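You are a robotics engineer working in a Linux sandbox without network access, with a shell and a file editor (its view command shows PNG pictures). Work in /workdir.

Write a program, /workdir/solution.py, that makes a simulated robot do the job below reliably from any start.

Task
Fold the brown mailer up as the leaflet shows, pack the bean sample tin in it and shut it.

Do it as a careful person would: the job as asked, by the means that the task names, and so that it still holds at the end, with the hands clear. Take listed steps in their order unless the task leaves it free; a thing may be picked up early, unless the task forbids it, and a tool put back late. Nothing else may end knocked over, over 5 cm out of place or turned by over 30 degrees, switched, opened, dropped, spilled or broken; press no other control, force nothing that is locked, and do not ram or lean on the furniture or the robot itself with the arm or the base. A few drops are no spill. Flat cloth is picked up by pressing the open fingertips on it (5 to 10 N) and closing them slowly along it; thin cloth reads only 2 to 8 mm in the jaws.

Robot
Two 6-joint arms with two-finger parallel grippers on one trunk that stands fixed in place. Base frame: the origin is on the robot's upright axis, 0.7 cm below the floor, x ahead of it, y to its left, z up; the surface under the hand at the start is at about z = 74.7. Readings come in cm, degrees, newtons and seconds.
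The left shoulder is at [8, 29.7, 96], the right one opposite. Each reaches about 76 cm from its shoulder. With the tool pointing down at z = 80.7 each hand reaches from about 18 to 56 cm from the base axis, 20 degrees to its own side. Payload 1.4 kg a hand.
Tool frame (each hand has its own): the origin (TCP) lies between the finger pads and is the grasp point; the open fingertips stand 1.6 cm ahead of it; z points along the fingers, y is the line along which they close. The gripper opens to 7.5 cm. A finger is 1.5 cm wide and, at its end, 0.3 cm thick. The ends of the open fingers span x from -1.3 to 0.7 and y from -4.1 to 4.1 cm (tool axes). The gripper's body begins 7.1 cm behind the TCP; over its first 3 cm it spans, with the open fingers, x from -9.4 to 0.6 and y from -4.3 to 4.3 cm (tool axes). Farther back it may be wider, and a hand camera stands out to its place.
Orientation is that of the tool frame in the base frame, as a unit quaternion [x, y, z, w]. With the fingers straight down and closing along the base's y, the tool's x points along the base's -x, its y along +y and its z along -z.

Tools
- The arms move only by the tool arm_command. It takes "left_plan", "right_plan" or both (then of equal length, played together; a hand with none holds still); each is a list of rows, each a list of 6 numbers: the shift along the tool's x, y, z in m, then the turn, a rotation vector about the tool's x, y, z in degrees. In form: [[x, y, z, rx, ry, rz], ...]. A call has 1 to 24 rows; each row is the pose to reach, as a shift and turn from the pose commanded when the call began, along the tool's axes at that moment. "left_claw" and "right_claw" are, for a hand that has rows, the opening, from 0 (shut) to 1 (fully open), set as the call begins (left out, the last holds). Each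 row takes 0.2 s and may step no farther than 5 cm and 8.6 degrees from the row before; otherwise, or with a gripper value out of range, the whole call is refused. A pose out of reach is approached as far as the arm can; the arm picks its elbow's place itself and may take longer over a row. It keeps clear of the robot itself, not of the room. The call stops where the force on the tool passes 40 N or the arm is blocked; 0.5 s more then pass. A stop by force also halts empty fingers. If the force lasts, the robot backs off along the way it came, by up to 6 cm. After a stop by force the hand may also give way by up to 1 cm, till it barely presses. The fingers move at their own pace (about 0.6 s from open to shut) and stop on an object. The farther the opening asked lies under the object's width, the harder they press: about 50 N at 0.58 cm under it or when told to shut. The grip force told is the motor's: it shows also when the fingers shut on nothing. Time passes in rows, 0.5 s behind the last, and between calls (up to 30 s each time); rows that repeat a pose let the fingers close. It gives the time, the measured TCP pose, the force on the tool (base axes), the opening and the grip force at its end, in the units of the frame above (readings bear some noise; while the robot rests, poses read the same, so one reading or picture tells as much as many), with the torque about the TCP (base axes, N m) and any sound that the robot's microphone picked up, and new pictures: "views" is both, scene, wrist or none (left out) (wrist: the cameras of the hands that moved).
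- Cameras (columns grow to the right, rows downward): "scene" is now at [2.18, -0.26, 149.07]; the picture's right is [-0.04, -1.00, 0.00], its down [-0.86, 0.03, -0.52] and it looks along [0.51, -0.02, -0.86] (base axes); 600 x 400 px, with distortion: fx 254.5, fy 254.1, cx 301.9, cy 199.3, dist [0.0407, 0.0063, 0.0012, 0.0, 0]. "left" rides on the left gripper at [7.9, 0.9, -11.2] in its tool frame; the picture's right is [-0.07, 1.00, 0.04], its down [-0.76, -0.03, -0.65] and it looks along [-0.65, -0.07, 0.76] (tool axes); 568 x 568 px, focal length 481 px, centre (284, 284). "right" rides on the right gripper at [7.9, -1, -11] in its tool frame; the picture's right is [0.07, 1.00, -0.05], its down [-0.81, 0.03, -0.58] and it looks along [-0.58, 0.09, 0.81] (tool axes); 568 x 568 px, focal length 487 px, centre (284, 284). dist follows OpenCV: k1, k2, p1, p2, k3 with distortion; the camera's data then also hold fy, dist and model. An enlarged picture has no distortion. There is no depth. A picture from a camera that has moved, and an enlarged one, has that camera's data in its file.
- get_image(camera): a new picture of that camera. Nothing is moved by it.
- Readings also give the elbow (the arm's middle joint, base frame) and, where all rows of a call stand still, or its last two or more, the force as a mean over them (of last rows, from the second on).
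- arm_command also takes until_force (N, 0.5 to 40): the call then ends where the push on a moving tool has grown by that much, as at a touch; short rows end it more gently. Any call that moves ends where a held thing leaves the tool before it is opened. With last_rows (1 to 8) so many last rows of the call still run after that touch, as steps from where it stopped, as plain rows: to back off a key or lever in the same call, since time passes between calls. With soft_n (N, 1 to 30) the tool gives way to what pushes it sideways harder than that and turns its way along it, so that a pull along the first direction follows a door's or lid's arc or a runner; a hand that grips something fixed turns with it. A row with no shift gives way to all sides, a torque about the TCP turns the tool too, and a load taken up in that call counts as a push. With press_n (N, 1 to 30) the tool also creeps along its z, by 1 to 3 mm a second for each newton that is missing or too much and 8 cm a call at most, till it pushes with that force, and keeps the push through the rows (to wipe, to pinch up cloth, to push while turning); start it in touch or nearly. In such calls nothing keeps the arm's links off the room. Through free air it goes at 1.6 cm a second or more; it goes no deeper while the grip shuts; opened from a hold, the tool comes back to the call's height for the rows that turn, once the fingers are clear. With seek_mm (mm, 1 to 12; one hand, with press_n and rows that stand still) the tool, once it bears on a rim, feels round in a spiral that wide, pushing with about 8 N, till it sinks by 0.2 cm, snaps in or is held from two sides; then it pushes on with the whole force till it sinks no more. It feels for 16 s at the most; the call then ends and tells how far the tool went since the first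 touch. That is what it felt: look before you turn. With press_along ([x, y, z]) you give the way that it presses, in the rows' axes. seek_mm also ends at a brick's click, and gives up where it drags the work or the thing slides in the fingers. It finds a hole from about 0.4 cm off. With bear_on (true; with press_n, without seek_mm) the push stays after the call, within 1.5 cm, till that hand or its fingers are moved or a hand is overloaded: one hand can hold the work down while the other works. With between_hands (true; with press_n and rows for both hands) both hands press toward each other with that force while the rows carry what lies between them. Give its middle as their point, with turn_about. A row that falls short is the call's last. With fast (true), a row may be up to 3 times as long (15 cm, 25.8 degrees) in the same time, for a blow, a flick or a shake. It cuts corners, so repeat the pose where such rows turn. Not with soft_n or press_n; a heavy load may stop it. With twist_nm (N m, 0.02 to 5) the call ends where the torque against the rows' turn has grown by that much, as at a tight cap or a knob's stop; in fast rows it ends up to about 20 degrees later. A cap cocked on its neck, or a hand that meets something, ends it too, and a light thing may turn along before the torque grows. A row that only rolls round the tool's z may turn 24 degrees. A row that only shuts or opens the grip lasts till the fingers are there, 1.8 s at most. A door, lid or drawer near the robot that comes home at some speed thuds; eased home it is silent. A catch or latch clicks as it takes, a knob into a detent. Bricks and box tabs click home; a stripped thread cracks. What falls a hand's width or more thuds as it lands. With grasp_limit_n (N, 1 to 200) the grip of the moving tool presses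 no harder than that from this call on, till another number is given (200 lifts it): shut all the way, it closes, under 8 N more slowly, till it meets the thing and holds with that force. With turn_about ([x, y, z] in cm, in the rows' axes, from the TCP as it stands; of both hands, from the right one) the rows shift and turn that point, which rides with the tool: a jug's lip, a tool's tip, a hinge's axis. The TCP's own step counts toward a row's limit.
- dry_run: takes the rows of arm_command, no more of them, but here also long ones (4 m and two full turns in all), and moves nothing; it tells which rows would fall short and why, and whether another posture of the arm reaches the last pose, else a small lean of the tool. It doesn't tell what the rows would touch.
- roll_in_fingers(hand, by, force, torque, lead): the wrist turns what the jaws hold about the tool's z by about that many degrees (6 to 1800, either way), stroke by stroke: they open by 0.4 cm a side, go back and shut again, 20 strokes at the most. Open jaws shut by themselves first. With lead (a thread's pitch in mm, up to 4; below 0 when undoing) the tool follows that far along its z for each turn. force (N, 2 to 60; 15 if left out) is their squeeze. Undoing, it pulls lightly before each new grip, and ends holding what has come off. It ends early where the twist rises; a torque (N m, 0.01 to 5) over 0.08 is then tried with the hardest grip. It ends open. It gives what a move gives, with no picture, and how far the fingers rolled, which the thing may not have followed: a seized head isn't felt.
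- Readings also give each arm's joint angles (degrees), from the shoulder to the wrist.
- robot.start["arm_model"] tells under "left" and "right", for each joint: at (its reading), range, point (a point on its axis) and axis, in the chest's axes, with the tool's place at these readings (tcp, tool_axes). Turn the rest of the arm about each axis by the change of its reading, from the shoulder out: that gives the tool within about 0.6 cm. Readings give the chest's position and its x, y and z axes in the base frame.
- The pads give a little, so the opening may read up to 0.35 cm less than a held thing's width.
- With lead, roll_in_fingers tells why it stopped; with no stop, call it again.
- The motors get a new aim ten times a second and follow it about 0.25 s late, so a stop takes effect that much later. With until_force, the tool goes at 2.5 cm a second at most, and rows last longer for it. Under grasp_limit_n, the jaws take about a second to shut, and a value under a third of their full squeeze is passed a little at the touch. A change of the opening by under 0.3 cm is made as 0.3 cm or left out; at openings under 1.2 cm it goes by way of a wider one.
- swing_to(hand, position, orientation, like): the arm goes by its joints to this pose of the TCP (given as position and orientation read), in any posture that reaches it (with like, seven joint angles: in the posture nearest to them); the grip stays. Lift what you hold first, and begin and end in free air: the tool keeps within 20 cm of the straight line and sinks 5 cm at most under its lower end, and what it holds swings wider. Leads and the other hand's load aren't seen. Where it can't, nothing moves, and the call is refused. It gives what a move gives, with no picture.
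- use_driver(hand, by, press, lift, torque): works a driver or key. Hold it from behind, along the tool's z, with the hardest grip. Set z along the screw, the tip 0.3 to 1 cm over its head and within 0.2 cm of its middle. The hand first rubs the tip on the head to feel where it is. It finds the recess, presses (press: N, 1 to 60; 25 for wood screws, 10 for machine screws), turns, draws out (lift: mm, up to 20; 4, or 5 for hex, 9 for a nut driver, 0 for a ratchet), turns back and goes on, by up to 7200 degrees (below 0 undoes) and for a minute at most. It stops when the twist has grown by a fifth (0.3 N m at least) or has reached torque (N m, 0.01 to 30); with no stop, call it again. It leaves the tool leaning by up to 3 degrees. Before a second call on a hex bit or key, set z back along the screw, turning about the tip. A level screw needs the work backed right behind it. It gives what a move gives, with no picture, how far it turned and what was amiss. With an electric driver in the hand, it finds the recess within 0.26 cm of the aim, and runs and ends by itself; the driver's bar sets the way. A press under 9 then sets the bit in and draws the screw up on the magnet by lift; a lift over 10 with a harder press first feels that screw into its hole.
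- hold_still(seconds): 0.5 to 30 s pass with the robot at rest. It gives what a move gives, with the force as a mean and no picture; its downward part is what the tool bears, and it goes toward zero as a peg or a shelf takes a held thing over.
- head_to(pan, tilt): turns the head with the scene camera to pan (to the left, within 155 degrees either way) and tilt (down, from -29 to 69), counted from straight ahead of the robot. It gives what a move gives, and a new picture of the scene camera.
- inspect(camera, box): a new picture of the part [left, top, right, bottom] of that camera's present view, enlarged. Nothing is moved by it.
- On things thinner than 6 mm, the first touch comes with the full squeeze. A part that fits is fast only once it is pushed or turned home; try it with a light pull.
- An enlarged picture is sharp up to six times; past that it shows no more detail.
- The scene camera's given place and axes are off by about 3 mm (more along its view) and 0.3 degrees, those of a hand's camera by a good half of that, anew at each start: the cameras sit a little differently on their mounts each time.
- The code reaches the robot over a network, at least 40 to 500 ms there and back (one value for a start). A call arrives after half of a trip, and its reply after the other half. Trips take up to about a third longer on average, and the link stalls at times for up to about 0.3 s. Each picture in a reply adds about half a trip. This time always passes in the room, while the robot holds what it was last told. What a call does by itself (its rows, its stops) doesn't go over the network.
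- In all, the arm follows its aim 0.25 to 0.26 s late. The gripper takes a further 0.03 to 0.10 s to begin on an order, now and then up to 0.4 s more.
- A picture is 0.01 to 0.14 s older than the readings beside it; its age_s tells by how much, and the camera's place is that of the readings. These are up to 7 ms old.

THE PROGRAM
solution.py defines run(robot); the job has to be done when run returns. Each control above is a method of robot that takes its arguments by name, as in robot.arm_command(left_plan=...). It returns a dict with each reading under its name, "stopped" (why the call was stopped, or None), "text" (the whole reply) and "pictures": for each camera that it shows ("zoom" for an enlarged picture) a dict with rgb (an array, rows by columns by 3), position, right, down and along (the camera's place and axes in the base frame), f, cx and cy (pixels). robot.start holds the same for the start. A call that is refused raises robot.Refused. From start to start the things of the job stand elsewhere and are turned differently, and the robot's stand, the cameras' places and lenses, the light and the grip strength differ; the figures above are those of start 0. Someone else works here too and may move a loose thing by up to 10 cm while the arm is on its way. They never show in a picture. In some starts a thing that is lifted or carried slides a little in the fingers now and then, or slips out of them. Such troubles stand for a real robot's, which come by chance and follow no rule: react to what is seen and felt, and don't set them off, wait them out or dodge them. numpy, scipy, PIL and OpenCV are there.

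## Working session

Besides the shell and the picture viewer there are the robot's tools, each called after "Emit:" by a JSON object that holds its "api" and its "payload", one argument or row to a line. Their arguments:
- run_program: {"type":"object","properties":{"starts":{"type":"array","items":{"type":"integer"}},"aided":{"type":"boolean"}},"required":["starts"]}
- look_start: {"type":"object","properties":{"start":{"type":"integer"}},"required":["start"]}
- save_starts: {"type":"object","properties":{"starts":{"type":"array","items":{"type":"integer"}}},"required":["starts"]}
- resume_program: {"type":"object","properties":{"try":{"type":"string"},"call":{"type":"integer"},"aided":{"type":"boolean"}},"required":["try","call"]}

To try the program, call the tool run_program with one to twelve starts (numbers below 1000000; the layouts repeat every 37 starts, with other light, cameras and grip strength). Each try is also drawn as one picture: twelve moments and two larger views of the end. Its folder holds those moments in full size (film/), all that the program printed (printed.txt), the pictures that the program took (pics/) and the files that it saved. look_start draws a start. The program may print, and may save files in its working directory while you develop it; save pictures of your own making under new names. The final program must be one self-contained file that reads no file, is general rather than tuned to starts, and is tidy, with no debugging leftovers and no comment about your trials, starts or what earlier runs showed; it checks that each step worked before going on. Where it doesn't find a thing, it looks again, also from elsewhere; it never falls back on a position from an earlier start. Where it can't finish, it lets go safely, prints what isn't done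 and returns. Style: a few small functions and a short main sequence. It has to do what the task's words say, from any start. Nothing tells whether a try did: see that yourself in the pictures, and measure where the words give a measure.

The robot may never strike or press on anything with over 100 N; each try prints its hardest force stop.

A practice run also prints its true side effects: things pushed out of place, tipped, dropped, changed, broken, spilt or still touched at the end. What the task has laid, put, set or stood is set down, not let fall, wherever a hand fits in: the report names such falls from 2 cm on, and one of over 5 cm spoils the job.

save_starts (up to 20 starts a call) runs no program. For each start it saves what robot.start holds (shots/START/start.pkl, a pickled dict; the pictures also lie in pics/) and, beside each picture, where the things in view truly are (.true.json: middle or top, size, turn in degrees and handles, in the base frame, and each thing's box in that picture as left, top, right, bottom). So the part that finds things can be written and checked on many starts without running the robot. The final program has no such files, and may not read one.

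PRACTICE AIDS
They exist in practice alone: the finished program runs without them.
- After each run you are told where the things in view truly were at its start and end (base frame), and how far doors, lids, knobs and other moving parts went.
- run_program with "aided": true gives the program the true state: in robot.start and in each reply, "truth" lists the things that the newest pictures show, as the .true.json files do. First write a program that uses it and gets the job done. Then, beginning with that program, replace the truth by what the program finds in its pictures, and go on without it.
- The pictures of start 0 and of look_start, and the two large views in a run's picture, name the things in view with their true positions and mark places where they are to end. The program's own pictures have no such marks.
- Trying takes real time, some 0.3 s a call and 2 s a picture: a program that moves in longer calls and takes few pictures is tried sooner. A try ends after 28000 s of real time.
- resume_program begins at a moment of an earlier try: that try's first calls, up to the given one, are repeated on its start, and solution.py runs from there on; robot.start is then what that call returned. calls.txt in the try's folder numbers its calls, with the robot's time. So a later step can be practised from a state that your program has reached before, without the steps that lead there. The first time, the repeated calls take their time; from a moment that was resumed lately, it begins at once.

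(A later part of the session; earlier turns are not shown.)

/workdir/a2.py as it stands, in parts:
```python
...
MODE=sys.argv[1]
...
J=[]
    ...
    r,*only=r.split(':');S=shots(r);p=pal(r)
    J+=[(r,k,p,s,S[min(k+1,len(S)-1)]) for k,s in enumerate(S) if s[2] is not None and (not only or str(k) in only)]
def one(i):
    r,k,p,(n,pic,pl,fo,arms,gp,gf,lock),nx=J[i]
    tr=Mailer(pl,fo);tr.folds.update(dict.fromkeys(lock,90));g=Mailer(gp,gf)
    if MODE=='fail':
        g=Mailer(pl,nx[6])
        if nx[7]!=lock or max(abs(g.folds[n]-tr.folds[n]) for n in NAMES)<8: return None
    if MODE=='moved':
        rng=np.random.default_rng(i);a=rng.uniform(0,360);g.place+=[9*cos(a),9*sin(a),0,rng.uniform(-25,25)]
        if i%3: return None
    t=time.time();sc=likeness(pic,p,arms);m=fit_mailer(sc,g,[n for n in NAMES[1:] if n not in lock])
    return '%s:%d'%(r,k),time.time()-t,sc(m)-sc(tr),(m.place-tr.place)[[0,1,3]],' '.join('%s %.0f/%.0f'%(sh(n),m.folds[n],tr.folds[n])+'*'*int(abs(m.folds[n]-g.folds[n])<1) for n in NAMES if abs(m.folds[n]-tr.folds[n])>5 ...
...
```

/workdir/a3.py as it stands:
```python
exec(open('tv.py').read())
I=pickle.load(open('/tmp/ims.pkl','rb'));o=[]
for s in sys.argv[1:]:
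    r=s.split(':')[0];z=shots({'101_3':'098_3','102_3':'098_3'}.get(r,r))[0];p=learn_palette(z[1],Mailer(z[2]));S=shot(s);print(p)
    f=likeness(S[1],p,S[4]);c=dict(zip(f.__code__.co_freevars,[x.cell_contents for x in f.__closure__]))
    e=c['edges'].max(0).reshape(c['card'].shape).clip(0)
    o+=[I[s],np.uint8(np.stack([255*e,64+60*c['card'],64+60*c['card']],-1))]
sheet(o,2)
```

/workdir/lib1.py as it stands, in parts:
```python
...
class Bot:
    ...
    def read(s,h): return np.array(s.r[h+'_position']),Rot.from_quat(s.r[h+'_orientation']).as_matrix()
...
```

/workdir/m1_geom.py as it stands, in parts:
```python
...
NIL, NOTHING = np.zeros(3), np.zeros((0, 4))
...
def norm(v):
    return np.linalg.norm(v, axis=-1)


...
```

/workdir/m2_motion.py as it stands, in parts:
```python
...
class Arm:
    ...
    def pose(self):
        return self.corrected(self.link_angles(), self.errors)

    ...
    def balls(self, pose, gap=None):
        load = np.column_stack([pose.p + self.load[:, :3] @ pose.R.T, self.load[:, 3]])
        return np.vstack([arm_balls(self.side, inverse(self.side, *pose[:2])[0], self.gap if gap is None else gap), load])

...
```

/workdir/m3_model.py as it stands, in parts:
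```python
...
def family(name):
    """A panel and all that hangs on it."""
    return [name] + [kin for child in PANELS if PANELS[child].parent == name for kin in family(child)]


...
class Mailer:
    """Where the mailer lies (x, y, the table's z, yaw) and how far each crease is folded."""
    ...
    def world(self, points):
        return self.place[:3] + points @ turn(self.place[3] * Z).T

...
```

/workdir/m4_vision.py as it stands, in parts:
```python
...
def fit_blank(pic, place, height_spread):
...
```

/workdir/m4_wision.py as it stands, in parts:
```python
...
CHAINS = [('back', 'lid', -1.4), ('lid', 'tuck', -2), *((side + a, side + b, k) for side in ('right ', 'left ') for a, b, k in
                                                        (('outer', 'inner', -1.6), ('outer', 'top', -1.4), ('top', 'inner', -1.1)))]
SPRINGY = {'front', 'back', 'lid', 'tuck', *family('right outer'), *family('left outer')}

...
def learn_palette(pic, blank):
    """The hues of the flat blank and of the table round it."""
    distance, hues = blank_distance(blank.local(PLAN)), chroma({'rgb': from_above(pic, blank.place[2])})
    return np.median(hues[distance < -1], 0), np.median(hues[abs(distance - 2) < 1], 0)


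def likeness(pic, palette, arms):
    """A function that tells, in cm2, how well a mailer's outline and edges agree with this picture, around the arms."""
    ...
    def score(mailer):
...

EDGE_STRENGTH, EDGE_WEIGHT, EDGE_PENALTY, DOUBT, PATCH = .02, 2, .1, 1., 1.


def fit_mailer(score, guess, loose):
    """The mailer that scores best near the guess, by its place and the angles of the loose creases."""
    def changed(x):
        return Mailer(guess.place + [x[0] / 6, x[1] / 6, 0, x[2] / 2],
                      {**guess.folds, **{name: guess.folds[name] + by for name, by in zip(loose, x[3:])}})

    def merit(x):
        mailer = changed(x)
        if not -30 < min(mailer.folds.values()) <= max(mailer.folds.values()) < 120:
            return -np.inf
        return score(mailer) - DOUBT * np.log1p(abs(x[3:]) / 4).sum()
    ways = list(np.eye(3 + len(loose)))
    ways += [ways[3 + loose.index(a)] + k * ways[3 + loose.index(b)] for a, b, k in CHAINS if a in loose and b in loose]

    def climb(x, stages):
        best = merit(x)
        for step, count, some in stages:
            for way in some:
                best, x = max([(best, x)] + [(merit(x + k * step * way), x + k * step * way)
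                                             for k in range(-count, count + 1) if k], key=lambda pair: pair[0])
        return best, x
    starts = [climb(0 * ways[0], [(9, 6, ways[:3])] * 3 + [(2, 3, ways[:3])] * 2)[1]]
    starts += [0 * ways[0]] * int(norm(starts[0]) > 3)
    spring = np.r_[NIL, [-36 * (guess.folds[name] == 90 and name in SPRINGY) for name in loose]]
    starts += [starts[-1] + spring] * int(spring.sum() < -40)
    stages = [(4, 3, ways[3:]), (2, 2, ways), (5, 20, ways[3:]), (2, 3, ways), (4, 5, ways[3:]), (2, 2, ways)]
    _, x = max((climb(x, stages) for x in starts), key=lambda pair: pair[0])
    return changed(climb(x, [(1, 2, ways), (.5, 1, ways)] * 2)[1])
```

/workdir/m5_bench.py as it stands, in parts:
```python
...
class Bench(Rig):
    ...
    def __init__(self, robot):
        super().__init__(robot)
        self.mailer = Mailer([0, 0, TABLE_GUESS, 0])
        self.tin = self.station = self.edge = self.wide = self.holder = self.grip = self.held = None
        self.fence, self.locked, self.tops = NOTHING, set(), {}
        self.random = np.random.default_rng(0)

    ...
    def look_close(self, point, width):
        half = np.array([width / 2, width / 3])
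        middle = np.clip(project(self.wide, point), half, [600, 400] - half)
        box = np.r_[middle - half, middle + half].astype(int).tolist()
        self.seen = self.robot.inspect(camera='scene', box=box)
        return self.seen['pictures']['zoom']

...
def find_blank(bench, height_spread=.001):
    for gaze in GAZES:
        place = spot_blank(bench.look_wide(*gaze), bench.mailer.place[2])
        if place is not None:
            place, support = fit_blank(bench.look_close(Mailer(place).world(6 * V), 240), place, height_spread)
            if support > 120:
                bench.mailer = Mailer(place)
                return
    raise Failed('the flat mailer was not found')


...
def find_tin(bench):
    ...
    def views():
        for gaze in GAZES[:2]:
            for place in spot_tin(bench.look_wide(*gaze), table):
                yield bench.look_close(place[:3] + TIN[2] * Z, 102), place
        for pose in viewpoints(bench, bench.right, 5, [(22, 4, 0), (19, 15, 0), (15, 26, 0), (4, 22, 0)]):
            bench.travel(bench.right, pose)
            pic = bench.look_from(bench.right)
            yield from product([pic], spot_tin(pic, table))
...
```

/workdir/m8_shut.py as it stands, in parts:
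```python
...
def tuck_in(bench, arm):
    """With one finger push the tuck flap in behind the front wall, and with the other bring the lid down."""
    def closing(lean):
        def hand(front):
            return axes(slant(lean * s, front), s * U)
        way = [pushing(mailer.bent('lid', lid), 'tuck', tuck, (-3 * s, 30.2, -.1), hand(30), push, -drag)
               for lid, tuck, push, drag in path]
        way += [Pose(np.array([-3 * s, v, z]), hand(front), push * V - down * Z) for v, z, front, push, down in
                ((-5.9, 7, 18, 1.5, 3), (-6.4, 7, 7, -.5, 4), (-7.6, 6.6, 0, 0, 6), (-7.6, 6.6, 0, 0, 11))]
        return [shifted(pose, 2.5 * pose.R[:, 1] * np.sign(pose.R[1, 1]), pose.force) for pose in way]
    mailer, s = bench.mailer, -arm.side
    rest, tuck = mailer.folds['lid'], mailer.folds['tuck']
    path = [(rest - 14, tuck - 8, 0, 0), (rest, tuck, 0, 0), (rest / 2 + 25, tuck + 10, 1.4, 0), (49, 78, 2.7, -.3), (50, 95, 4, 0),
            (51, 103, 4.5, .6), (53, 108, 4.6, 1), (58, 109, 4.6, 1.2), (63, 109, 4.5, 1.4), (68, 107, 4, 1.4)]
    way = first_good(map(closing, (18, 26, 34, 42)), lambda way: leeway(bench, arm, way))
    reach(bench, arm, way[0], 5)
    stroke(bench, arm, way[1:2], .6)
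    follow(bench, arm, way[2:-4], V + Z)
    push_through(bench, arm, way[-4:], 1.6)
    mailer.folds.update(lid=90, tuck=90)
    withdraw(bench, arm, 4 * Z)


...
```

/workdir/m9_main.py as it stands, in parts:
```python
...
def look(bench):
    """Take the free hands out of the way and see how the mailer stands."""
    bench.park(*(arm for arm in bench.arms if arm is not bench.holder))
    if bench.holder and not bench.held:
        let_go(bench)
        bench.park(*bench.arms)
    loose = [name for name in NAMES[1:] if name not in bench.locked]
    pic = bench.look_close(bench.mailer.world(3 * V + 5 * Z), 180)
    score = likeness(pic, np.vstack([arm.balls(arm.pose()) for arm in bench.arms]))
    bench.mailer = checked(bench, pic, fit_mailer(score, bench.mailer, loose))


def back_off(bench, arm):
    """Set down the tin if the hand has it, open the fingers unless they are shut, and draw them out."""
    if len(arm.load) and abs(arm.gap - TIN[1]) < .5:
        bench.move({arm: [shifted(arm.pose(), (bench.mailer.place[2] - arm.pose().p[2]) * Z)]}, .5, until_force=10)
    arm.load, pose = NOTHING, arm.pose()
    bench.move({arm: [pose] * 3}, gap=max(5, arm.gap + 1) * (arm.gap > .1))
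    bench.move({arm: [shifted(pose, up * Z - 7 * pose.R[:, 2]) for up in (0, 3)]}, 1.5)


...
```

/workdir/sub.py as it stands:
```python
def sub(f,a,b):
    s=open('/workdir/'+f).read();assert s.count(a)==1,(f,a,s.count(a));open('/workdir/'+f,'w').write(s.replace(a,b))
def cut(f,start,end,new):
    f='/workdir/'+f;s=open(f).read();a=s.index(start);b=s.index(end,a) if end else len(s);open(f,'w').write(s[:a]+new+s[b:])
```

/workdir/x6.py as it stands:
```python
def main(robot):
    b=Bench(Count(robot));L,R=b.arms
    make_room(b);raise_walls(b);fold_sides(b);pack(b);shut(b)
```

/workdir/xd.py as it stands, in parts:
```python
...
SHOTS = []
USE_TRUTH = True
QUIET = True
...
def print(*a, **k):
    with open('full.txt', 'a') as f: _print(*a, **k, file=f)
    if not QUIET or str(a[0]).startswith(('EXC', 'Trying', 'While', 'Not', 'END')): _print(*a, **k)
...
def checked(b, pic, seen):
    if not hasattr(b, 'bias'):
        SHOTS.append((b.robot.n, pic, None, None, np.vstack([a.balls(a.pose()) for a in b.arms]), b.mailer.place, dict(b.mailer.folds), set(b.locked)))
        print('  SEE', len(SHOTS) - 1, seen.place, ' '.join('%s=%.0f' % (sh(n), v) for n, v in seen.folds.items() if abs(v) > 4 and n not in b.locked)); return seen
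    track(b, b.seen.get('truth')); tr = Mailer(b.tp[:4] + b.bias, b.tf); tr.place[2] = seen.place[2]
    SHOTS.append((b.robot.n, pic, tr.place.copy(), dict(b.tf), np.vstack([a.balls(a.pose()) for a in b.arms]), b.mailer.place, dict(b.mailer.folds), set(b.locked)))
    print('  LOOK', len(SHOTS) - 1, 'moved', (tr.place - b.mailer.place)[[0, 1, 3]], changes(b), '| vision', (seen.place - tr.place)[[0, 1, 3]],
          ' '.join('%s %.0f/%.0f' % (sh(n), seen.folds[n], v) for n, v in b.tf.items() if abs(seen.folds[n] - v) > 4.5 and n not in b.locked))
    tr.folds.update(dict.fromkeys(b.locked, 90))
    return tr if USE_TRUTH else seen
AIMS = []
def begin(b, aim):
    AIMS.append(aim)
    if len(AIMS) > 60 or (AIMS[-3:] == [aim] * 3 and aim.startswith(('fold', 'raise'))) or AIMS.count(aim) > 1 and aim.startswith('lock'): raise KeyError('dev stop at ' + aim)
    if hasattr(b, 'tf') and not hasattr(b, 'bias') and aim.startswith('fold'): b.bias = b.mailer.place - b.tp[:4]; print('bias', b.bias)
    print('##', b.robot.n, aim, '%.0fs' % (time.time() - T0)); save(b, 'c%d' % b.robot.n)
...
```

```bash
cd /workdir && mkdir -p old/c14 && cp m[1-9]_*.py xd.py old/c14/ && cat tv.py && cat > e.py <<'EOF'
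from sub import *
cut('m4_wision.py','def fit_mailer',None,'''def fit_mailer(score, guess, before, loose):
    """The mailer that scores best, by its place and its loose creases: as guessed, as before, sprung back or near these."""
    def changed(x):
        return Mailer(guess.place + [x[0] / 6, x[1] / 6, 0, x[2] / 2],
                      {**guess.folds, **{name: guess.folds[name] + by for name, by in zip(loose, x[3:])}})

    def merit(x):
        mailer = changed(x)
        if not -30 < min(mailer.folds.values()) <= max(mailer.folds.values()) < 120:
            return -np.inf
        return score(mailer) - DOUBT * np.log1p(np.minimum(abs(x), abs(x - undone) + 4) / 4) @ (1 + STILL * (undone == 0))

    def climb(x, stages):
        best = merit(x)
        for step, count, some in stages:
            for way in some:
                best, x = max([(best, x)] + [(merit(x + k * step * way), x + k * step * way)
                                             for k in range(-count, count + 1) if k], key=lambda pair: pair[0])
        return best, x
    ways = list(np.eye(3 + len(loose)))
    ways += [ways[3 + loose.index(a)] + k * ways[3 + loose.index(b)] for a, b, k in CHAINS if a in loose and b in loose]
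    undone = np.r_[NIL, [before[name] - guess.folds[name] for name in loose]]
    sprung = np.r_[NIL, [SPRING.get(name.split()[-1], 0) * (guess.folds[name] == 90) for name in loose]]
    _, moved = climb(0 * undone, [(9, 6, ways[:3])] * 3 + [(2, 3, ways[:3])] * 2)
    starts = [0 * undone] + [x for x in (moved, undone, sprung) if norm(x) > 5]
    stages = [(4, 3, ways[3:]), (2, 2, ways), (5, 20, ways[3:]), (2, 3, ways), (4, 5, ways[3:]), (2, 2, ways)]
    _, x = max((climb(x, stages) for x in starts), key=lambda pair: pair[0])
    return changed(climb(x, [(1, 2, ways), (.5, 1, ways)] * 2)[1])
''')
sub('m4_wision.py',"SPRINGY = {'front', 'back', 'lid', 'tuck', *family('right outer'), *family('left outer')}","SPRING = {'front': -38, 'back': -18, 'lid': -50, 'tuck': -30, 'outer': -40, 'top': -30, 'inner': -35}")
sub('m4_wision.py',"DOUBT, PATCH = .02, 2, .1, 1., 1.","DOUBT, PATCH, STILL = .02, 2, .1, 1., 1., 1.")
s=open('a2.py').read()
s=s.replace("S[min(k+1,len(S)-1)]) for k","S[min(k+1,len(S)-1)],S[max(k-1,0)]) for k").replace("lock),nx=J[i]","lock),nx,pv=J[i]")
s=s.replace("fit_mailer(sc,g,[n","fit_mailer(sc,g,fo if MODE=='fail' else pv[3] or fo,[n")
open('a2.py','w').write(s)
EOF
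python e.py && OMP_NUM_THREADS=1 timeout 570 python a2.py true
```

```text
exec(open('/workdir/dl.py').read())
from PIL import Image
np.set_printoptions(precision=1)
def bright(pic): return np.uint8(np.clip(pic['rgb']*(190/np.percentile(pic['rgb'][...,0],95)),0,255))
def draw(pic,m,im=None,col=(255,255,0)):
    im=bright(pic) if im is None else im
    R,t=m.frames();ends=RIM_PIECES@R[RIM_OWNERS].transpose(0,2,1)+t[RIM_OWNERS,None]
    for p in project(pic,m.world(ends.mean(1)[in_sight(ends.mean(1),m.local(pic['position']),R,t)])): cv2.circle(im,np.int32(p+.5),1,col,-1)
    return im
def sh(n):return n.replace('left ','L').replace('right ','R').replace(' ear','E')
def diff(m,tr,lim=3.5): return '%s '%((m.place-tr.place)[[0,1,3]])+' '.join('%s %.0f/%.0f'%(sh(n),m.folds[n],tr.folds[n]) for n in NAMES if abs(m.folds[n]-tr.folds[n])>lim)
def shots(r): return pickle.load(open('runs/%s_start%s/shots.pkl'%tuple(r.split('_')),'rb'))
def shot(s): r,k=s.split(':');return shots(r)[int(k)]
def sheet(ims,cols,f='o.png'):
    ims=list(ims)+[0*ims[0]]*(-len(ims)%cols);Image.fromarray(np.vstack([np.hstack(ims[k:k+cols]) for k in range(0,len(ims),cols)])).save(f)
098_0:13 8.4 LbackE 97/105* LfrontE 95/100*; 098_0:14 -17.2 front 62/54 Router 55/46 Rtop -10/60 Rinner 90/30* Louter 6/0 LbackE 101/94 LfrontE 100/93* [-0.9  0.  -1. ]; 098_3:12 16.7 RbackE 98/88; 098_3:13 15.9 RbackE 96/88 LbackE 96/104* LfrontE 95/101*; 098_3:14 -15.4 Router 80/48 Rtop 90/62* Rinner 62/29 RbackE 39/88 LfrontE 101/92*; 098_4:5 9.9 Rwing -8/1; 098_4:13 16.9 RbackE 96/85; 098_4:14 16.5 RbackE 97/85; 098_4:15 -41.3 front 63/54 Router 84/45 Rtop 68/62 Rinner 90/31* RbackE 37/85 Rwing -13/1 [-1.  -0.2 -1.1]; 098_12:12 7.5 RbackE 97/90; 098_12:13 7.3 RbackE 97/90; 098_12:27 8.6 tuck 51/65; 101_3:0 23.9 Rwing -5/1 LfrontE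 100/92; 101_3:9 7.1 tuck 32/50; 101_3:12 10.6 tuck 107/63; 097_8:2 155.0 front 72/38 back 0/32 LfrontE 47/5* [-1.   0.5  0.1]; 097_8:5 -10.1 RbackE 13/-1 Lwing -9/-1; 097_8:7 3.4 RbackE 114/92; 097_8:20 9.0 RbackE 98/91; 097_8:21 8.2 LbackE 99/93*; 097_8:23 12.8 Lwing -10/-1
116 t 7.1 [0.   0.01 0.  ] [0.11 0.12 0.53]
```

```bash
cd /workdir && cat > e.py <<'EOF'
from sub import *
sub('m4_wision.py',"return score(mailer) - DOUBT * np.log1p(np.minimum(abs(x), abs(x - undone) + 4) / 4) @ (1 + STILL * (undone == 0))",
"""surprise = np.min([abs(x), abs(x - undone) + 2, abs(x - sprung) + 2], 0)
        return score(mailer) - DOUBT * np.log1p(surprise / 4) @ (1 + STILL * (abs(undone) + abs(sprung) < 5))""")
sub('m4_wision.py',"'inner': -35}","'inner': -55}")
EOF
python e.py && OMP_NUM_THREADS=1 timeout 570 python a2.py true 098_0:14 098_3:14 098_4:15 101_3:9:12 098_12:27 097_8:7:5 && python a3.py 098_4:15 101_3:12 101_3:9
```

```text
098_0:14 -17.2 front 62/54 Router 55/46 Rtop -10/60 Rinner 90/30* Louter 6/0 LbackE 101/94 LfrontE 100/93* [-0.9  0.  -1. ]; 098_3:14 -14.4 Router 84/48 Rinner 90/29* RbackE 41/88 LfrontE 101/92*; 098_4:15 -42.1 front 63/54 Router 84/45 Rinner 90/31* RbackE 38/85 Rwing -14/1 [-1.  -0.2 -1.3]; 101_3:12 10.6 tuck 107/63; 098_12:27 8.6 tuck 51/65; 097_8:5 -10.1 RbackE 13/-1 Lwing -9/-1; 097_8:7 3.4 RbackE 114/92
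8 t 7.9 [ 0.01  0.   -0.16] [0.94 0.2  1.07]
(array([0.2, 0.6], dtype=float32), array([-0.2,  0. ], dtype=float32))
(array([0.3, 0.7], dtype=float32), array([-0.2,  0.2], dtype=float32))
(array([0.3, 0.7], dtype=float32), array([-0.2,  0.2], dtype=float32))
```

View /workdir/o.png

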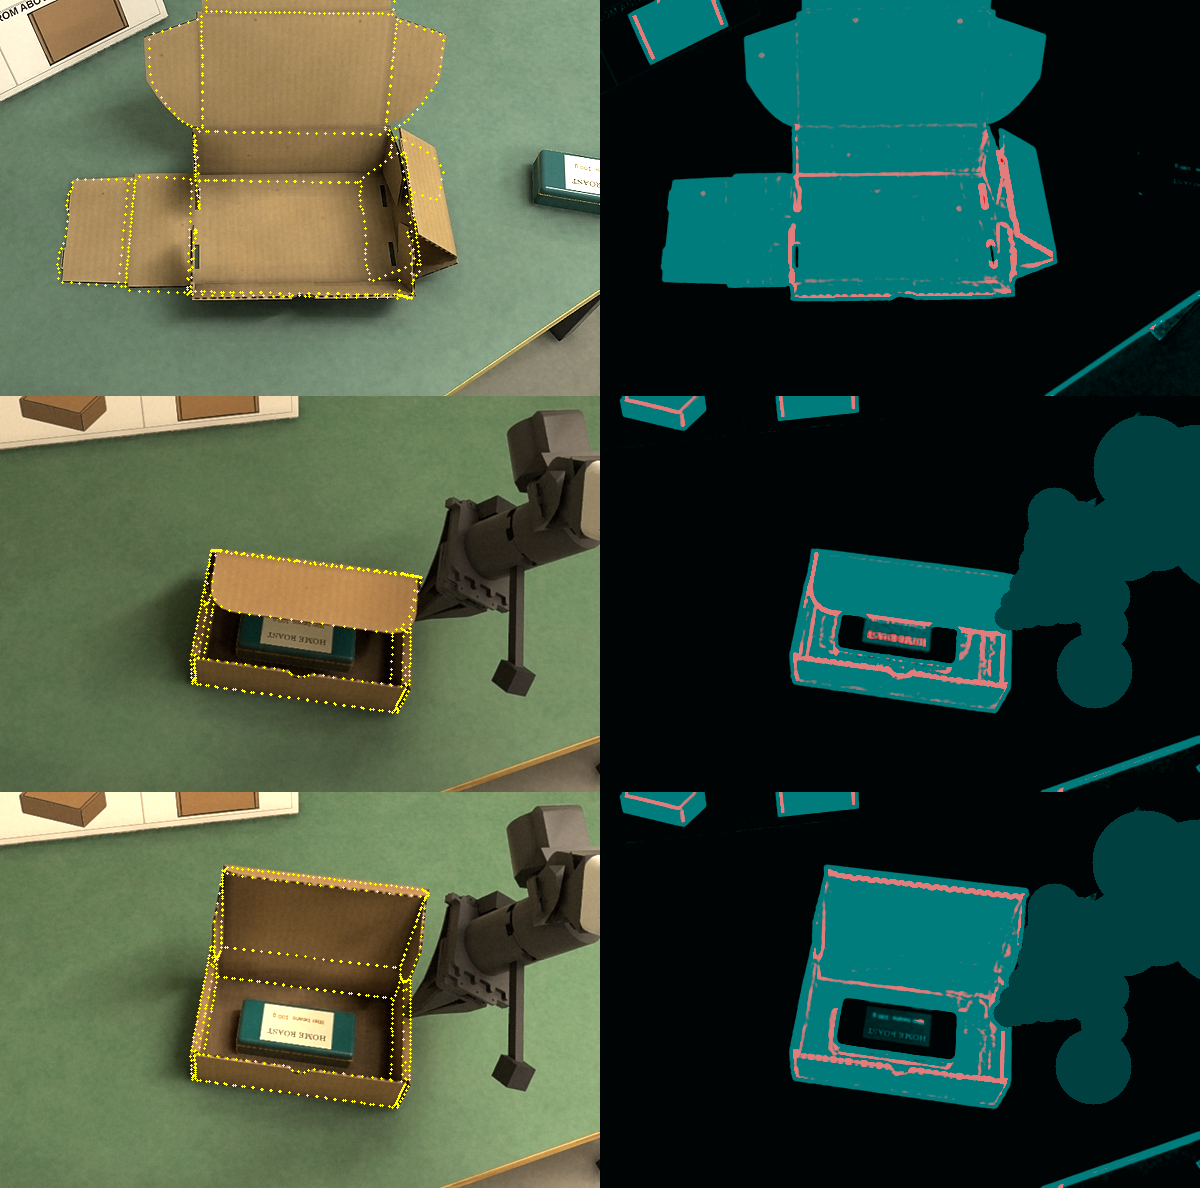

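```bash
cd /workdir && cat > e.py <<'EOF'
from sub import *
cut('m4_wision.py',"    _, moved = climb","    stages = [","""    starts = [climb(x, [(9, 6, ways[:3])] * 3 + [(2, 3, ways[:3])] * 2)[1]
              for x in [0 * undone] + [x for x in (undone, sprung) if norm(x) > 8]]
    starts += [0 * undone] * int(norm(starts[0]) > 3)
""")
EOF
python e.py && OMP_NUM_THREADS=1 timeout 570 python a2.py true 098_0:14 098_3:14 098_4:15;  OMP_NUM_THREADS=1 timeout 400 python a2.py moved
```

```text
098_0:14 -1.2 Rtop 48/60 LfrontE 100/93*; 098_3:14 1.9 Rtop 54/62 Rinner 35/29 LfrontE 101/92*; 098_4:15 -15.3 front 60/54 back 65/72 Rtop 50/62 Louter 10/0 LfrontE 96/90* [-0.6 -0.3  0.9]
3 t 14.1 [-0.32  0.01 -0.21] [0.55 0.22 0.87]
098_3:12 15.7 RbackE 96/88; 098_4:15 -16.4 front 60/54 Router 54/45 Rtop -10/62 Rinner 90/31* [-0.6  0.1 -0.1]; 101_3:0 22.4 LfrontE 101/92*; 101_3:12 8.7 tuck 54/63; 097_8:2 110.9 front 64/38 back 2/32 lid 72/-0 LbackE 117/0 LfrontE 47/5* [ 5.9  1.1 -0.5]; 097_8:17 0.5 back 57/52*
39 t 9.0 [ 0.05  0.05 -0.05] [0.15 0.16 0.47]
```

```bash
cd /workdir && cat > e.py <<'EOF'
from sub import *
sub('m5_bench.py',"""        half = np.array([width / 2, width / 3])
""","""        half = np.array([width / 2, width / 3]) * self.wide['f'] / ((point - self.wide['position']) @ self.wide['along'])
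""")
sub('m5_bench.py',"""            place, support = fit_blank(bench.look_close(Mailer(place).world(6 * V), 240), place, height_spread)
            if support > 120:
                bench.mailer = Mailer(place)
""","""            pic = bench.look_close(Mailer(place).world(6 * V), 80)
            place, support = fit_blank(pic, place, height_spread)
            if support > 120:
                bench.mailer, bench.palette = Mailer(place), learn_palette(pic, Mailer(place))
""")
sub('m5_bench.py',"TIN[2] * Z, 102)","TIN[2] * Z, 34)")
sub('m5_bench.py',"self.wide = self.holder = self.grip = self.held = None","self.wide = self.palette = self.holder = self.grip = self.held = None")
sub('m5_bench.py',"self.fence, self.locked, self.tops = NOTHING, set(), {}","self.fence, self.locked, self.tops, self.last_folds = NOTHING, set(), {}, dict(self.mailer.folds)")
cut('m9_main.py',"    pic = bench.look_close(bench.mailer.world(3","\n\ndef back_off","""    arms = np.vstack([arm.balls(arm.pose()) for arm in bench.arms])
    for _ in range(3):
        guess, pic = bench.mailer, bench.look_close(bench.mailer.world(7 * V), 62)
        bench.mailer = checked(bench, pic, fit_mailer(likeness(pic, bench.palette, arms), guess, bench.last_folds, loose))
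        bench.last_folds = dict(bench.mailer.folds)
        if norm(bench.mailer.place[:2] - guess.place[:2]) < 2.5:
            break
""")
sub('m8_shut.py',"""    rest, tuck = mailer.folds['lid'], mailer.folds['tuck']
    path""","""    rest, tuck = mailer.folds['lid'], min(66, mailer.folds['tuck'])
    path""")
sub('xd.py',"USE_TRUTH = True","USE_TRUTH = False")
sub('xd.py',"len(AIMS) > 60 or (AIMS[-3:] == [aim] * 3 and aim.startswith(('fold', 'raise'))) or AIMS.count(aim) > 1 and aim.startswith('lock')","len(AIMS) > 56 or (AIMS[-4:] == [aim] * 4 and aim.startswith(('fold', 'raise'))) or AIMS.count(aim) > 2 and aim.startswith('lock')")
sub('xd.py',"""b.mailer.place, dict(b.mailer.folds), set(b.locked)))
    print('  LOOK'""","""b.mailer.place, dict(b.mailer.folds), set(b.locked))); pic['palette'] = b.palette; pic['before'] = dict(b.last_folds)
    print('  LOOK'""")
EOF
python e.py && ./mk x6.py && cat t3.py fake.py | head -80; grep -c '##' runs/098_start12/full.txt
```

```text
# commanded-pose check of the whole sequence with random arm errors: t3.py seed n ; V=step names to show prints
exec(open('/workdir/fake.py').read())
import io,contextlib
rng=np.random.default_rng(int(sys.argv[1]))
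def pinch(b,arm,pose,t): stroke(b,arm,[pose],gap=.8*t)
def state(b,*a): b.clicks+=1
for it in range(int(sys.argv[2])):
    pl=(rng.choice([39,41,43][it%4==0:]),[11,-8,7,0][it%4],rng.uniform(73.2,75),rng.uniform(-95,-85))
    b=fresh(pl);L,R=b.arms
    for a in b.arms: a.errors=USUAL_ERRORS+ERROR_SPREAD*rng.normal(size=24)*np.r_[.25,.3,.35,.7,.7,.7,np.ones(18)]
    H,A=(L,R) if pl[1]>0 else (R,L);FIRST=int((sys.argv+[0])[3])
    if FIRST: b.mailer.folds.update({n:90 for n in NAMES if n not in ['base']+family('lid')})
    print('==',np.array(pl))
    def sag(b): b.mailer.folds['back']=55
    side=lambda a,o:[(pinch_front,o),(fold_ear,a,'back'),(sag,),(fold_ear,a,'front')]
    def roll(b,a): crease_top(b,a);roll_side(b,a);squeeze_side(b,a);let_go(b)
    for f,*a in [(lift_ear,),(lift_front,),(crease_back,),(raise_back,),*side(R,L),(raise_side,R),(let_go,),*side(L,R),(hold_ears,L),(lean_lid,),(roll,R),(pinch_side,R),(raise_side,L),(roll,L),(fold_wing,R),(fold_wing,L),(hold_ridge,H),(fold_tuck,A),(lower_lid,A),(tuck_in,A),(let_go,),(press_lid,H)][FIRST:]:
        o=io.StringIO();WARN.clear();IGNORE.clear()
        IGNORE.update({'lift_front':['left front ear'],'raise_back':family('lid'),'fold_ear':[a and '%s %s ear'%(a[0].name,a[-1])]}.get(f.__name__,PANELS))
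        with contextlib.redirect_stdout(o):
            try:
                f(b,*a)
                b.park(*[x for x in b.arms if x is not b.holder])
                if b.holder and not b.held: let_go(b);b.park(*b.arms)
            except (Failed,AttributeError) as e: WARN['',str(e)]=(0,0);b.holder=b.grip=b.held=None;[fmove(b,{x:[x.corrected(PARKED,x.errors)]}) for x in b.arms]
        w=' '.join('%s %s@%s'%(k[1],*v) for k,v in WARN.items())
        if f.__name__ in os.environ.get('V',''): w+=re.sub(r'\s+',' ',o.getvalue()).replace('0.','.').replace('. ',' ').replace(', ',',')
        if w: print(f.__name__,a[0].name[0] if a else '',w)
# offline kinematic check: python3 fake.py  (exec it, then call trial(fn, place, folds))
exec(open('/workdir/dl.py').read())
np.set_printoptions(precision=1)
WARN={};STEP=['']
def note(b,tag='',arm=None): 
    if VERB: print(tag,end=' | ')
VERB=False
def trace(*a): pass
def fmove(self,ways,step=2.5,gap=None,**o):
    n=max(map(len,ways.values()));w=[]
    for a in ways:
        if gap is not None:a.gap=gap
    P={a:[ways[a][min(k,len(ways[a])-1)] for k in range(n)] if a in ways else [a.goal]*n for a in self.arms}
    C={a:a.commands(P[a]) if a in ways else [a.command]*n for a in self.arms}
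    g=min(min(ball_gap(self.left.balls(l),self.right.balls(r)) for l,r in zip(X[self.left],X[self.right])) for X in (P,C))
    import traceback
    at=[(f.name,f.lineno) for f in traceback.extract_stack() if f.filename.startswith(('m7','m8','m9'))][-1:]
    def warn(k,v,lim):
        if v<lim:
            k=(STEP[0],k);WARN[k]=min(WARN.get(k,(9,)),(round(float(v),1),at[0][1] if at else 0))
    warn('ARMS',g,1.2)
    for a in ways:
        k,(q,m)=min(enumerate(inverse(a.side,*c[:2]) for c in C[a]),key=lambda t:t[1][1])
        warn('LIM'+a.name[0]+(str(1+np.argmin(np.minimum(q-JOINT_LOW,JOINT_HIGH-q))) if q[2]>40 else 'far'),m,4)
        warn('MOUNT',mount_gap(np.vstack([a.balls(c) for c in C[a]]))+1.5,1.3)
        B=np.vstack([a.balls(c) for c in P[a]]);B=B[B[:,3]>1]
        warn('TABLE',(B[:,2]-B[:,3]).min()-self.mailer.place[2],.3)
        for nm in PANELS:
            M=self.mailer.balls([nm])
            if len(M) and nm not in IGNORE and not (a is self.holder and nm=='front'): warn(a.name[0]+':'+nm,(cdist(B[:,:3],M[:,:3])-B[:,3:]-.15).min(),0)
    for a in ways:
        a.goal=P[a][-1];a.command=C[a][-1];a.q=a.angles_for(a.goal)[0];a.read=Pose(*forward(a.side,a.q)[:2])
    return True
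Rig.move=fmove;IGNORE=set()
Arm.link_angles=lambda s:s.q
def fresh(place,folds={}):
    b=Bench(Fake);b.mailer=Mailer(place);b.mailer.folds.update(folds);b.edge=((turn(30*Z)@U)[:,None],10)
    for a in b.arms: fmove(b,{a:[a.corrected(PARKED,a.errors)]},gap=0)
    return b

def pry(bench,arm,edge,top):
    out=PANELS[edge.panel].out;reach(bench,arm,shifted(prying(bench.mailer,edge,0),1.8*out+3*Z))
    stroke(bench,arm,[prying(bench.mailer,edge,a,3) for a in range(0,top+8,5)]);withdraw(bench,arm,3*out);bench.mailer.folds[edge.panel]=settled(top+2);return top+2
33
```

Emit:
{"api": "run_program", "payload": {
  "starts": [1,2,5,6,7,9,10,11,14,15,16,19],
  "aided": true
}}

```text
start 1: the program ran to its end; ended at 776 s after 314 calls; force stops 1, the hardest at 40 N; side effects: roast box front is still touched; picture: runs/103_start1/film.png
truly, at the start (base frame, cm): brown mailer middle [41.1, 19.9, 73.4], turned -22.0 degrees; bean sample tin middle [69.8, 0.4, 75.0], turned -65.0 degrees; brown mailer inside top [41.3, 20.3, 73.6], turned -22.0 degrees; brown mailer left outer wall middle [28.2, 25.2, 73.4], turned to 0.0 degrees (shut 90.0, open 0.0); brown mailer left wall top middle [25.0, 26.5, 73.4], turned to 0.0 degrees (shut 90.0, open 0.0); brown mailer left front ear middle [25.0, 16.1, 73.4], turned to -0.0 degrees (shut 90.0, open 0.0); brown mailer left back ear middle [32.3, 34.0, 73.4], turned to 0.0 degrees (shut 90.0, open 0.0); brown mailer left inner wall middle [21.8, 27.8, 73.4], turned to 0.0 degrees (shut 90.0, open 0.0); brown mailer front wall middle [37.4, 10.8, 73.4], turned to 0.0 degrees (shut 90.0, open 0.0); brown mailer back wall middle [44.9, 29.0, 73.4], turned to -0.0 degrees (shut 90.0, open 0.0); brown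 mailer left lid wing middle [37.4, 42.6, 73.4], turned to 0.0 degrees (shut 90.0, open 0.0); brown mailer right front ear middle [49.9, 5.8, 73.4], turned to -0.0 degrees (shut 90.0, open 0.0); brown mailer lid middle [48.5, 37.9, 73.4], turned to -0.0 degrees (shut 90.0, open 0.0); brown mailer right outer wall middle [54.1, 14.6, 73.4], turned to 0.0 degrees (shut 90.0, open 0.0); brown mailer right back ear middle [57.3, 23.7, 73.4], turned to 0.0 degrees (shut 90.0, open 0.0); brown mailer right wall top middle [57.3, 13.2, 73.4], turned to 0.0 degrees (shut 90.0, open 0.0)
truly, at the end (base frame, cm): brown mailer back wall middle [11.1, 57.3, 90.0], turned to 34.0 degrees (shut 90.0, open 0.0); brown mailer left back ear middle [4.6, 46.2, 93.7], turned to 0.1 degrees (shut 90.0, open 0.0); brown mailer right back ear middle [17.9, 68.5, 86.4], turned to 0.4 degrees (shut 90.0, open 0.0); brown mailer lid middle [3.3, 60.4, 85.3], turned to 0.5 degrees (shut 90.0, open 0.0); brown mailer left lid wing middle [-2.7, 50.5, 88.5], turned to 0.3 degrees (shut 90.0, open 0.0); brown mailer right lid wing middle [9.1, 70.5, 81.9], turned to 0.4 degrees (shut 90.0, open 0.0); brown mailer tuck flap middle [-4.2, 63.5, 80.8], turned to 1.4 degrees (shut 90.0, open 0.0)
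truly, parts that move: brown mailer left outer wall turns from 90 (shut) to 0 (open) degrees: 0 at the start, 0 to 0 on the way, 0 at the end; brown mailer left wall top turns from 90 (shut) to 0 (open) degrees: 0 at the start, 0 to 0 on the way, -0 at the end; brown mailer left front ear turns from 90 (shut) to 0 (open) degrees: -0 at the start, -0 to 68.7 on the way, 37.9 at the end; brown mailer left back ear turns from 90 (shut) to 0 (open) degrees: 0 at the start, 0 to 0.1 on the way, 0.1 at the end; brown mailer left inner wall turns from 90 (shut) to 0 (open) degrees: 0 at the start, 0 to 0 on the way, -0 at the end; brown mailer front wall turns from 90 (shut) to 0 (open) degrees: 0 at the start, 0 to 75.2 on the way, 26 at the end; brown mailer back wall turns from 90 (shut) to 0 (open) degrees: -0 at the start, -0 to 84.2 on the way, 34 at the end; brown mailer left lid wing turns from 90 (shut) to 0 (open) degrees: 0 at the start, 0 to 0.3 on the way, 0.3 at the end
Trying to slide the tin aside: a hand was stopped while it slid something
Trying to fold the back: the right hand was stopped
Trying to turn the mailer to face the robot: the left hand finds no free way
Trying to turn the mailer to face the robot: the left hand finds no free way
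Trying to raise the front and back wall: the right hand has no room at the lid
Trying to turn the mailer to face the robot: the left hand finds no free way
Trying to turn the mailer to face the robot: the left hand finds no free way
Trying to turn the mailer to face the robot: the left hand finds no free way
Trying to turn the mailer to face the robot: the left hand finds no free way
Trying to raise the front and back wall: the right hand has no room at the lid
Trying to turn the mailer to face the robot: the left hand finds no free way
Trying to turn the mailer to face the robot: the left hand finds no free way
Trying to turn the mailer to face the robot: the left hand finds no free way
Trying to turn the mailer to face the robot: the left hand finds no free way
Trying to raise the front and back wall: the right hand has no room at the lid
EXC Failed('could not raise the front and back wall') [('main', 2003), ('raise_walls', 1814), ('ensure', 1765)]
END 907s

start 2: the program ran to its end; ended at 2576 s after 898 calls; force stops 2, the hardest at 74 N; side effects: none; picture: runs/103_start2/film.png
truly, at the start (base frame, cm): brown mailer middle [27.5, 22.9, 74.2], turned -75.0 degrees; bean sample tin middle [63.4, 22.1, 75.8], turned 79.0 degrees; brown mailer inside top [27.9, 23.0, 74.4], turned -75.0 degrees; brown mailer right inner wall middle [33.0, 2.7, 74.2], turned to 0.0 degrees (shut 90.0, open 0.0); brown mailer right wall top middle [32.1, 6.0, 74.2], turned to 0.0 degrees (shut 90.0, open 0.0); brown mailer right front ear middle [21.7, 7.4, 74.2], turned to -0.0 degrees (shut 90.0, open 0.0); brown mailer right outer wall middle [31.2, 9.4, 74.2], turned to 0.0 degrees (shut 90.0, open 0.0); brown mailer left outer wall middle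 [23.9, 36.4, 74.2], turned to 0.0 degrees (shut 90.0, open 0.0); brown mailer left back ear middle [33.3, 38.5, 74.2], turned to 0.0 degrees (shut 90.0, open 0.0); brown mailer left wall top middle [22.9, 39.8, 74.2], turned to 0.0 degrees (shut 90.0, open 0.0); brown mailer left inner wall middle [22.0, 43.1, 74.2], turned to 0.0 degrees (shut 90.0, open 0.0); brown mailer right back ear middle [40.4, 12.4, 74.2], turned to 0.0 degrees (shut 90.0, open 0.0); brown mailer front wall middle [18.1, 20.3, 74.2], turned to 0.0 degrees (shut 90.0, open 0.0); brown mailer left lid wing middle [43.3, 39.7, 74.2], turned to 0.0 degrees (shut 90.0, open 0.0); brown mailer back wall middle [37.0, 25.5, 74.2], turned to -0.0 degrees (shut 90.0, open 0.0); brown mailer lid middle [46.3, 28.0, 74.2], turned to -0.0 degrees (shut 90.0, open 0.0)
truly, at the end (base frame, cm): brown mailer middle [45.2, 12.3, 74.3], turned -87.0 degrees; bean sample tin middle [70.2, -12.8, 75.8], turned 90.0 degrees; brown mailer inside top [45.6, 12.3, 74.4], turned -87.0 degrees; leaflet middle [43.9, 66.2, 87.4], turned -28.0 degrees
truly, parts that move: brown mailer right inner wall turns from 90 (shut) to 0 (open) degrees: 0 at the start, -0.2 to 108.8 on the way, 88.8 at the end; brown mailer right wall top turns from 90 (shut) to 0 (open) degrees: 0 at the start, -0.1 to 116.4 on the way, 90.6 at the end; brown mailer right front ear turns from 90 (shut) to 0 (open) degrees: -0 at the start, -0 to 163.6 on the way, 89.6 at the end; brown mailer right outer wall turns from 90 (shut) to 0 (open) degrees: 0 at the start, 0 to 90.4 on the way, 89.6 at the end; brown mailer left outer wall turns from 90 (shut) to 0 (open) degrees: 0 at the start, 0 to 5.3 on the way, -0 at the end; brown mailer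 left back ear turns from 90 (shut) to 0 (open) degrees: 0 at the start, -5.5 to 172 on the way, 93 at the end; brown mailer left wall top turns from 90 (shut) to 0 (open) degrees: 0 at the start, -0.7 to 3.7 on the way, 0.1 at the end; brown mailer left inner wall turns from 90 (shut) to 0 (open) degrees: 0 at the start, -0.5 to 3.2 on the way, -0.1 at the end
bot: the fingers did not land on what they were to slide
Trying to turn the mailer to face the robot: the fingers did not land on what they were to slide
Trying to hold the side: the card is not in the right fingers
Trying to turn the mailer to face the robot: the fingers did not land on what they were to slide
Trying to turn the mailer to face the robot: the fingers did not land on what they were to slide
Trying to hold the side: the card is not in the right fingers
Trying to fold the left outer: could not hold the side
Trying to turn the mailer to face the robot: the fingers did not land on what they were to slide
Trying to turn the mailer to face the robot: the fingers did not land on what they were to slide
Trying to hold the side: the card is not in the right fingers
Trying to turn the mailer to face the robot: the fingers did not land on what they were to slide
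Trying to turn the mailer to face the robot: the fingers did not land on what they were to slide
Trying to hold the side: the card is not in the right fingers
Trying to fold the left outer: could not hold the side
Trying to lock the left wall: could not fold the left outer
Trying to turn the mailer to face the robot: the fingers did not land on what they were to slide
Trying to turn the mailer to face the robot: the fingers did not land on what they were to slide
Trying to hold the side: the card is not in the right fingers
Trying to turn the mailer to face the robot: the fingers did not land on what they were to slide
Trying to turn the mailer to face the robot: the fingers did not land on what they were to slide
Trying to hold the side: the card is not in the right fingers
Trying to fold the left outer: could not hold the side
Trying to turn the mailer to face the robot: the fingers did not land on what they were to slide
Trying to turn the mailer to face the robot: the fingers did not land on what they were to slide
Trying to hold the side: the card is not in the right fingers
Trying to turn the mailer to face the robot: the fingers did not land on what they were to slide
Trying to turn the mailer to face the robot: the fingers did not land on what they were to slide
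Trying to hold the side: the card is not in the right fingers
Trying to fold the left outer: could not hold the side
EXC KeyError('dev stop at fold the left outer') [('main', 2003), ('fold_sides', 1864), ('ensure', 1758), ('<lambda>', 1864), ('fold_left_side', 1858), ('fold', 1785), ('ensure', 1756), ('begin', 1956)]
END 2511s

start 5: the program ran to its end; ended at 1831 s after 705 calls; force stops 0; side effects: none; picture: runs/103_start5/film.png
truly, at the start (base frame, cm): brown mailer middle [30.5, 7.9, 73.7], turned -46.0 degrees; bean sample tin middle [61.6, -13.5, 75.2], turned -175.0 degrees; brown mailer inside top [30.7, 8.2, 73.8], turned -46.0 degrees; brown mailer left back ear middle [28.1, 24.4, 73.7], turned to 0.0 degrees (shut 90.0, open 0.0); brown mailer left outer wall middle [20.8, 18.0, 73.7], turned to 0.0 degrees (shut 90.0, open 0.0); brown mailer back wall middle [37.5, 14.7, 73.7], turned to -0.0 degrees (shut 90.0, open 0.0); brown mailer left wall top middle [18.4, 20.6, 73.7], turned to 0.0 degrees (shut 90.0, open 0.0); brown mailer left inner wall middle [16.0, 23.0, 73.7], turned to 0.0 degrees (shut 90.0, open 0.0); brown mailer left lid wing middle [36.3, 30.2, 73.7], turned to 0.0 degrees (shut 90.0, open 0.0); brown mailer lid middle [44.5, 21.4, 73.7], turned to -0.0 degrees (shut 90.0, open 0.0); brown mailer front wall middle [23.4, 1.2, 73.7], turned to 0.0 degrees (shut 90.0, open 0.0); brown mailer right back ear middle [46.8, 4.9, 73.7], turned to 0.0 degrees (shut 90.0, open 0.0); brown mailer right outer wall middle [40.1, -2.2, 73.7], turned to 0.0 degrees (shut 90.0, open 0.0); brown mailer tuck flap middle [51.2, 27.8, 73.7], turned to -0.0 degrees (shut 90.0, open 0.0); brown mailer right lid wing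 middle [53.0, 12.8, 73.7], turned to 0.0 degrees (shut 90.0, open 0.0); brown mailer right wall top middle [42.5, -4.7, 73.7], turned to 0.0 degrees (shut 90.0, open 0.0)
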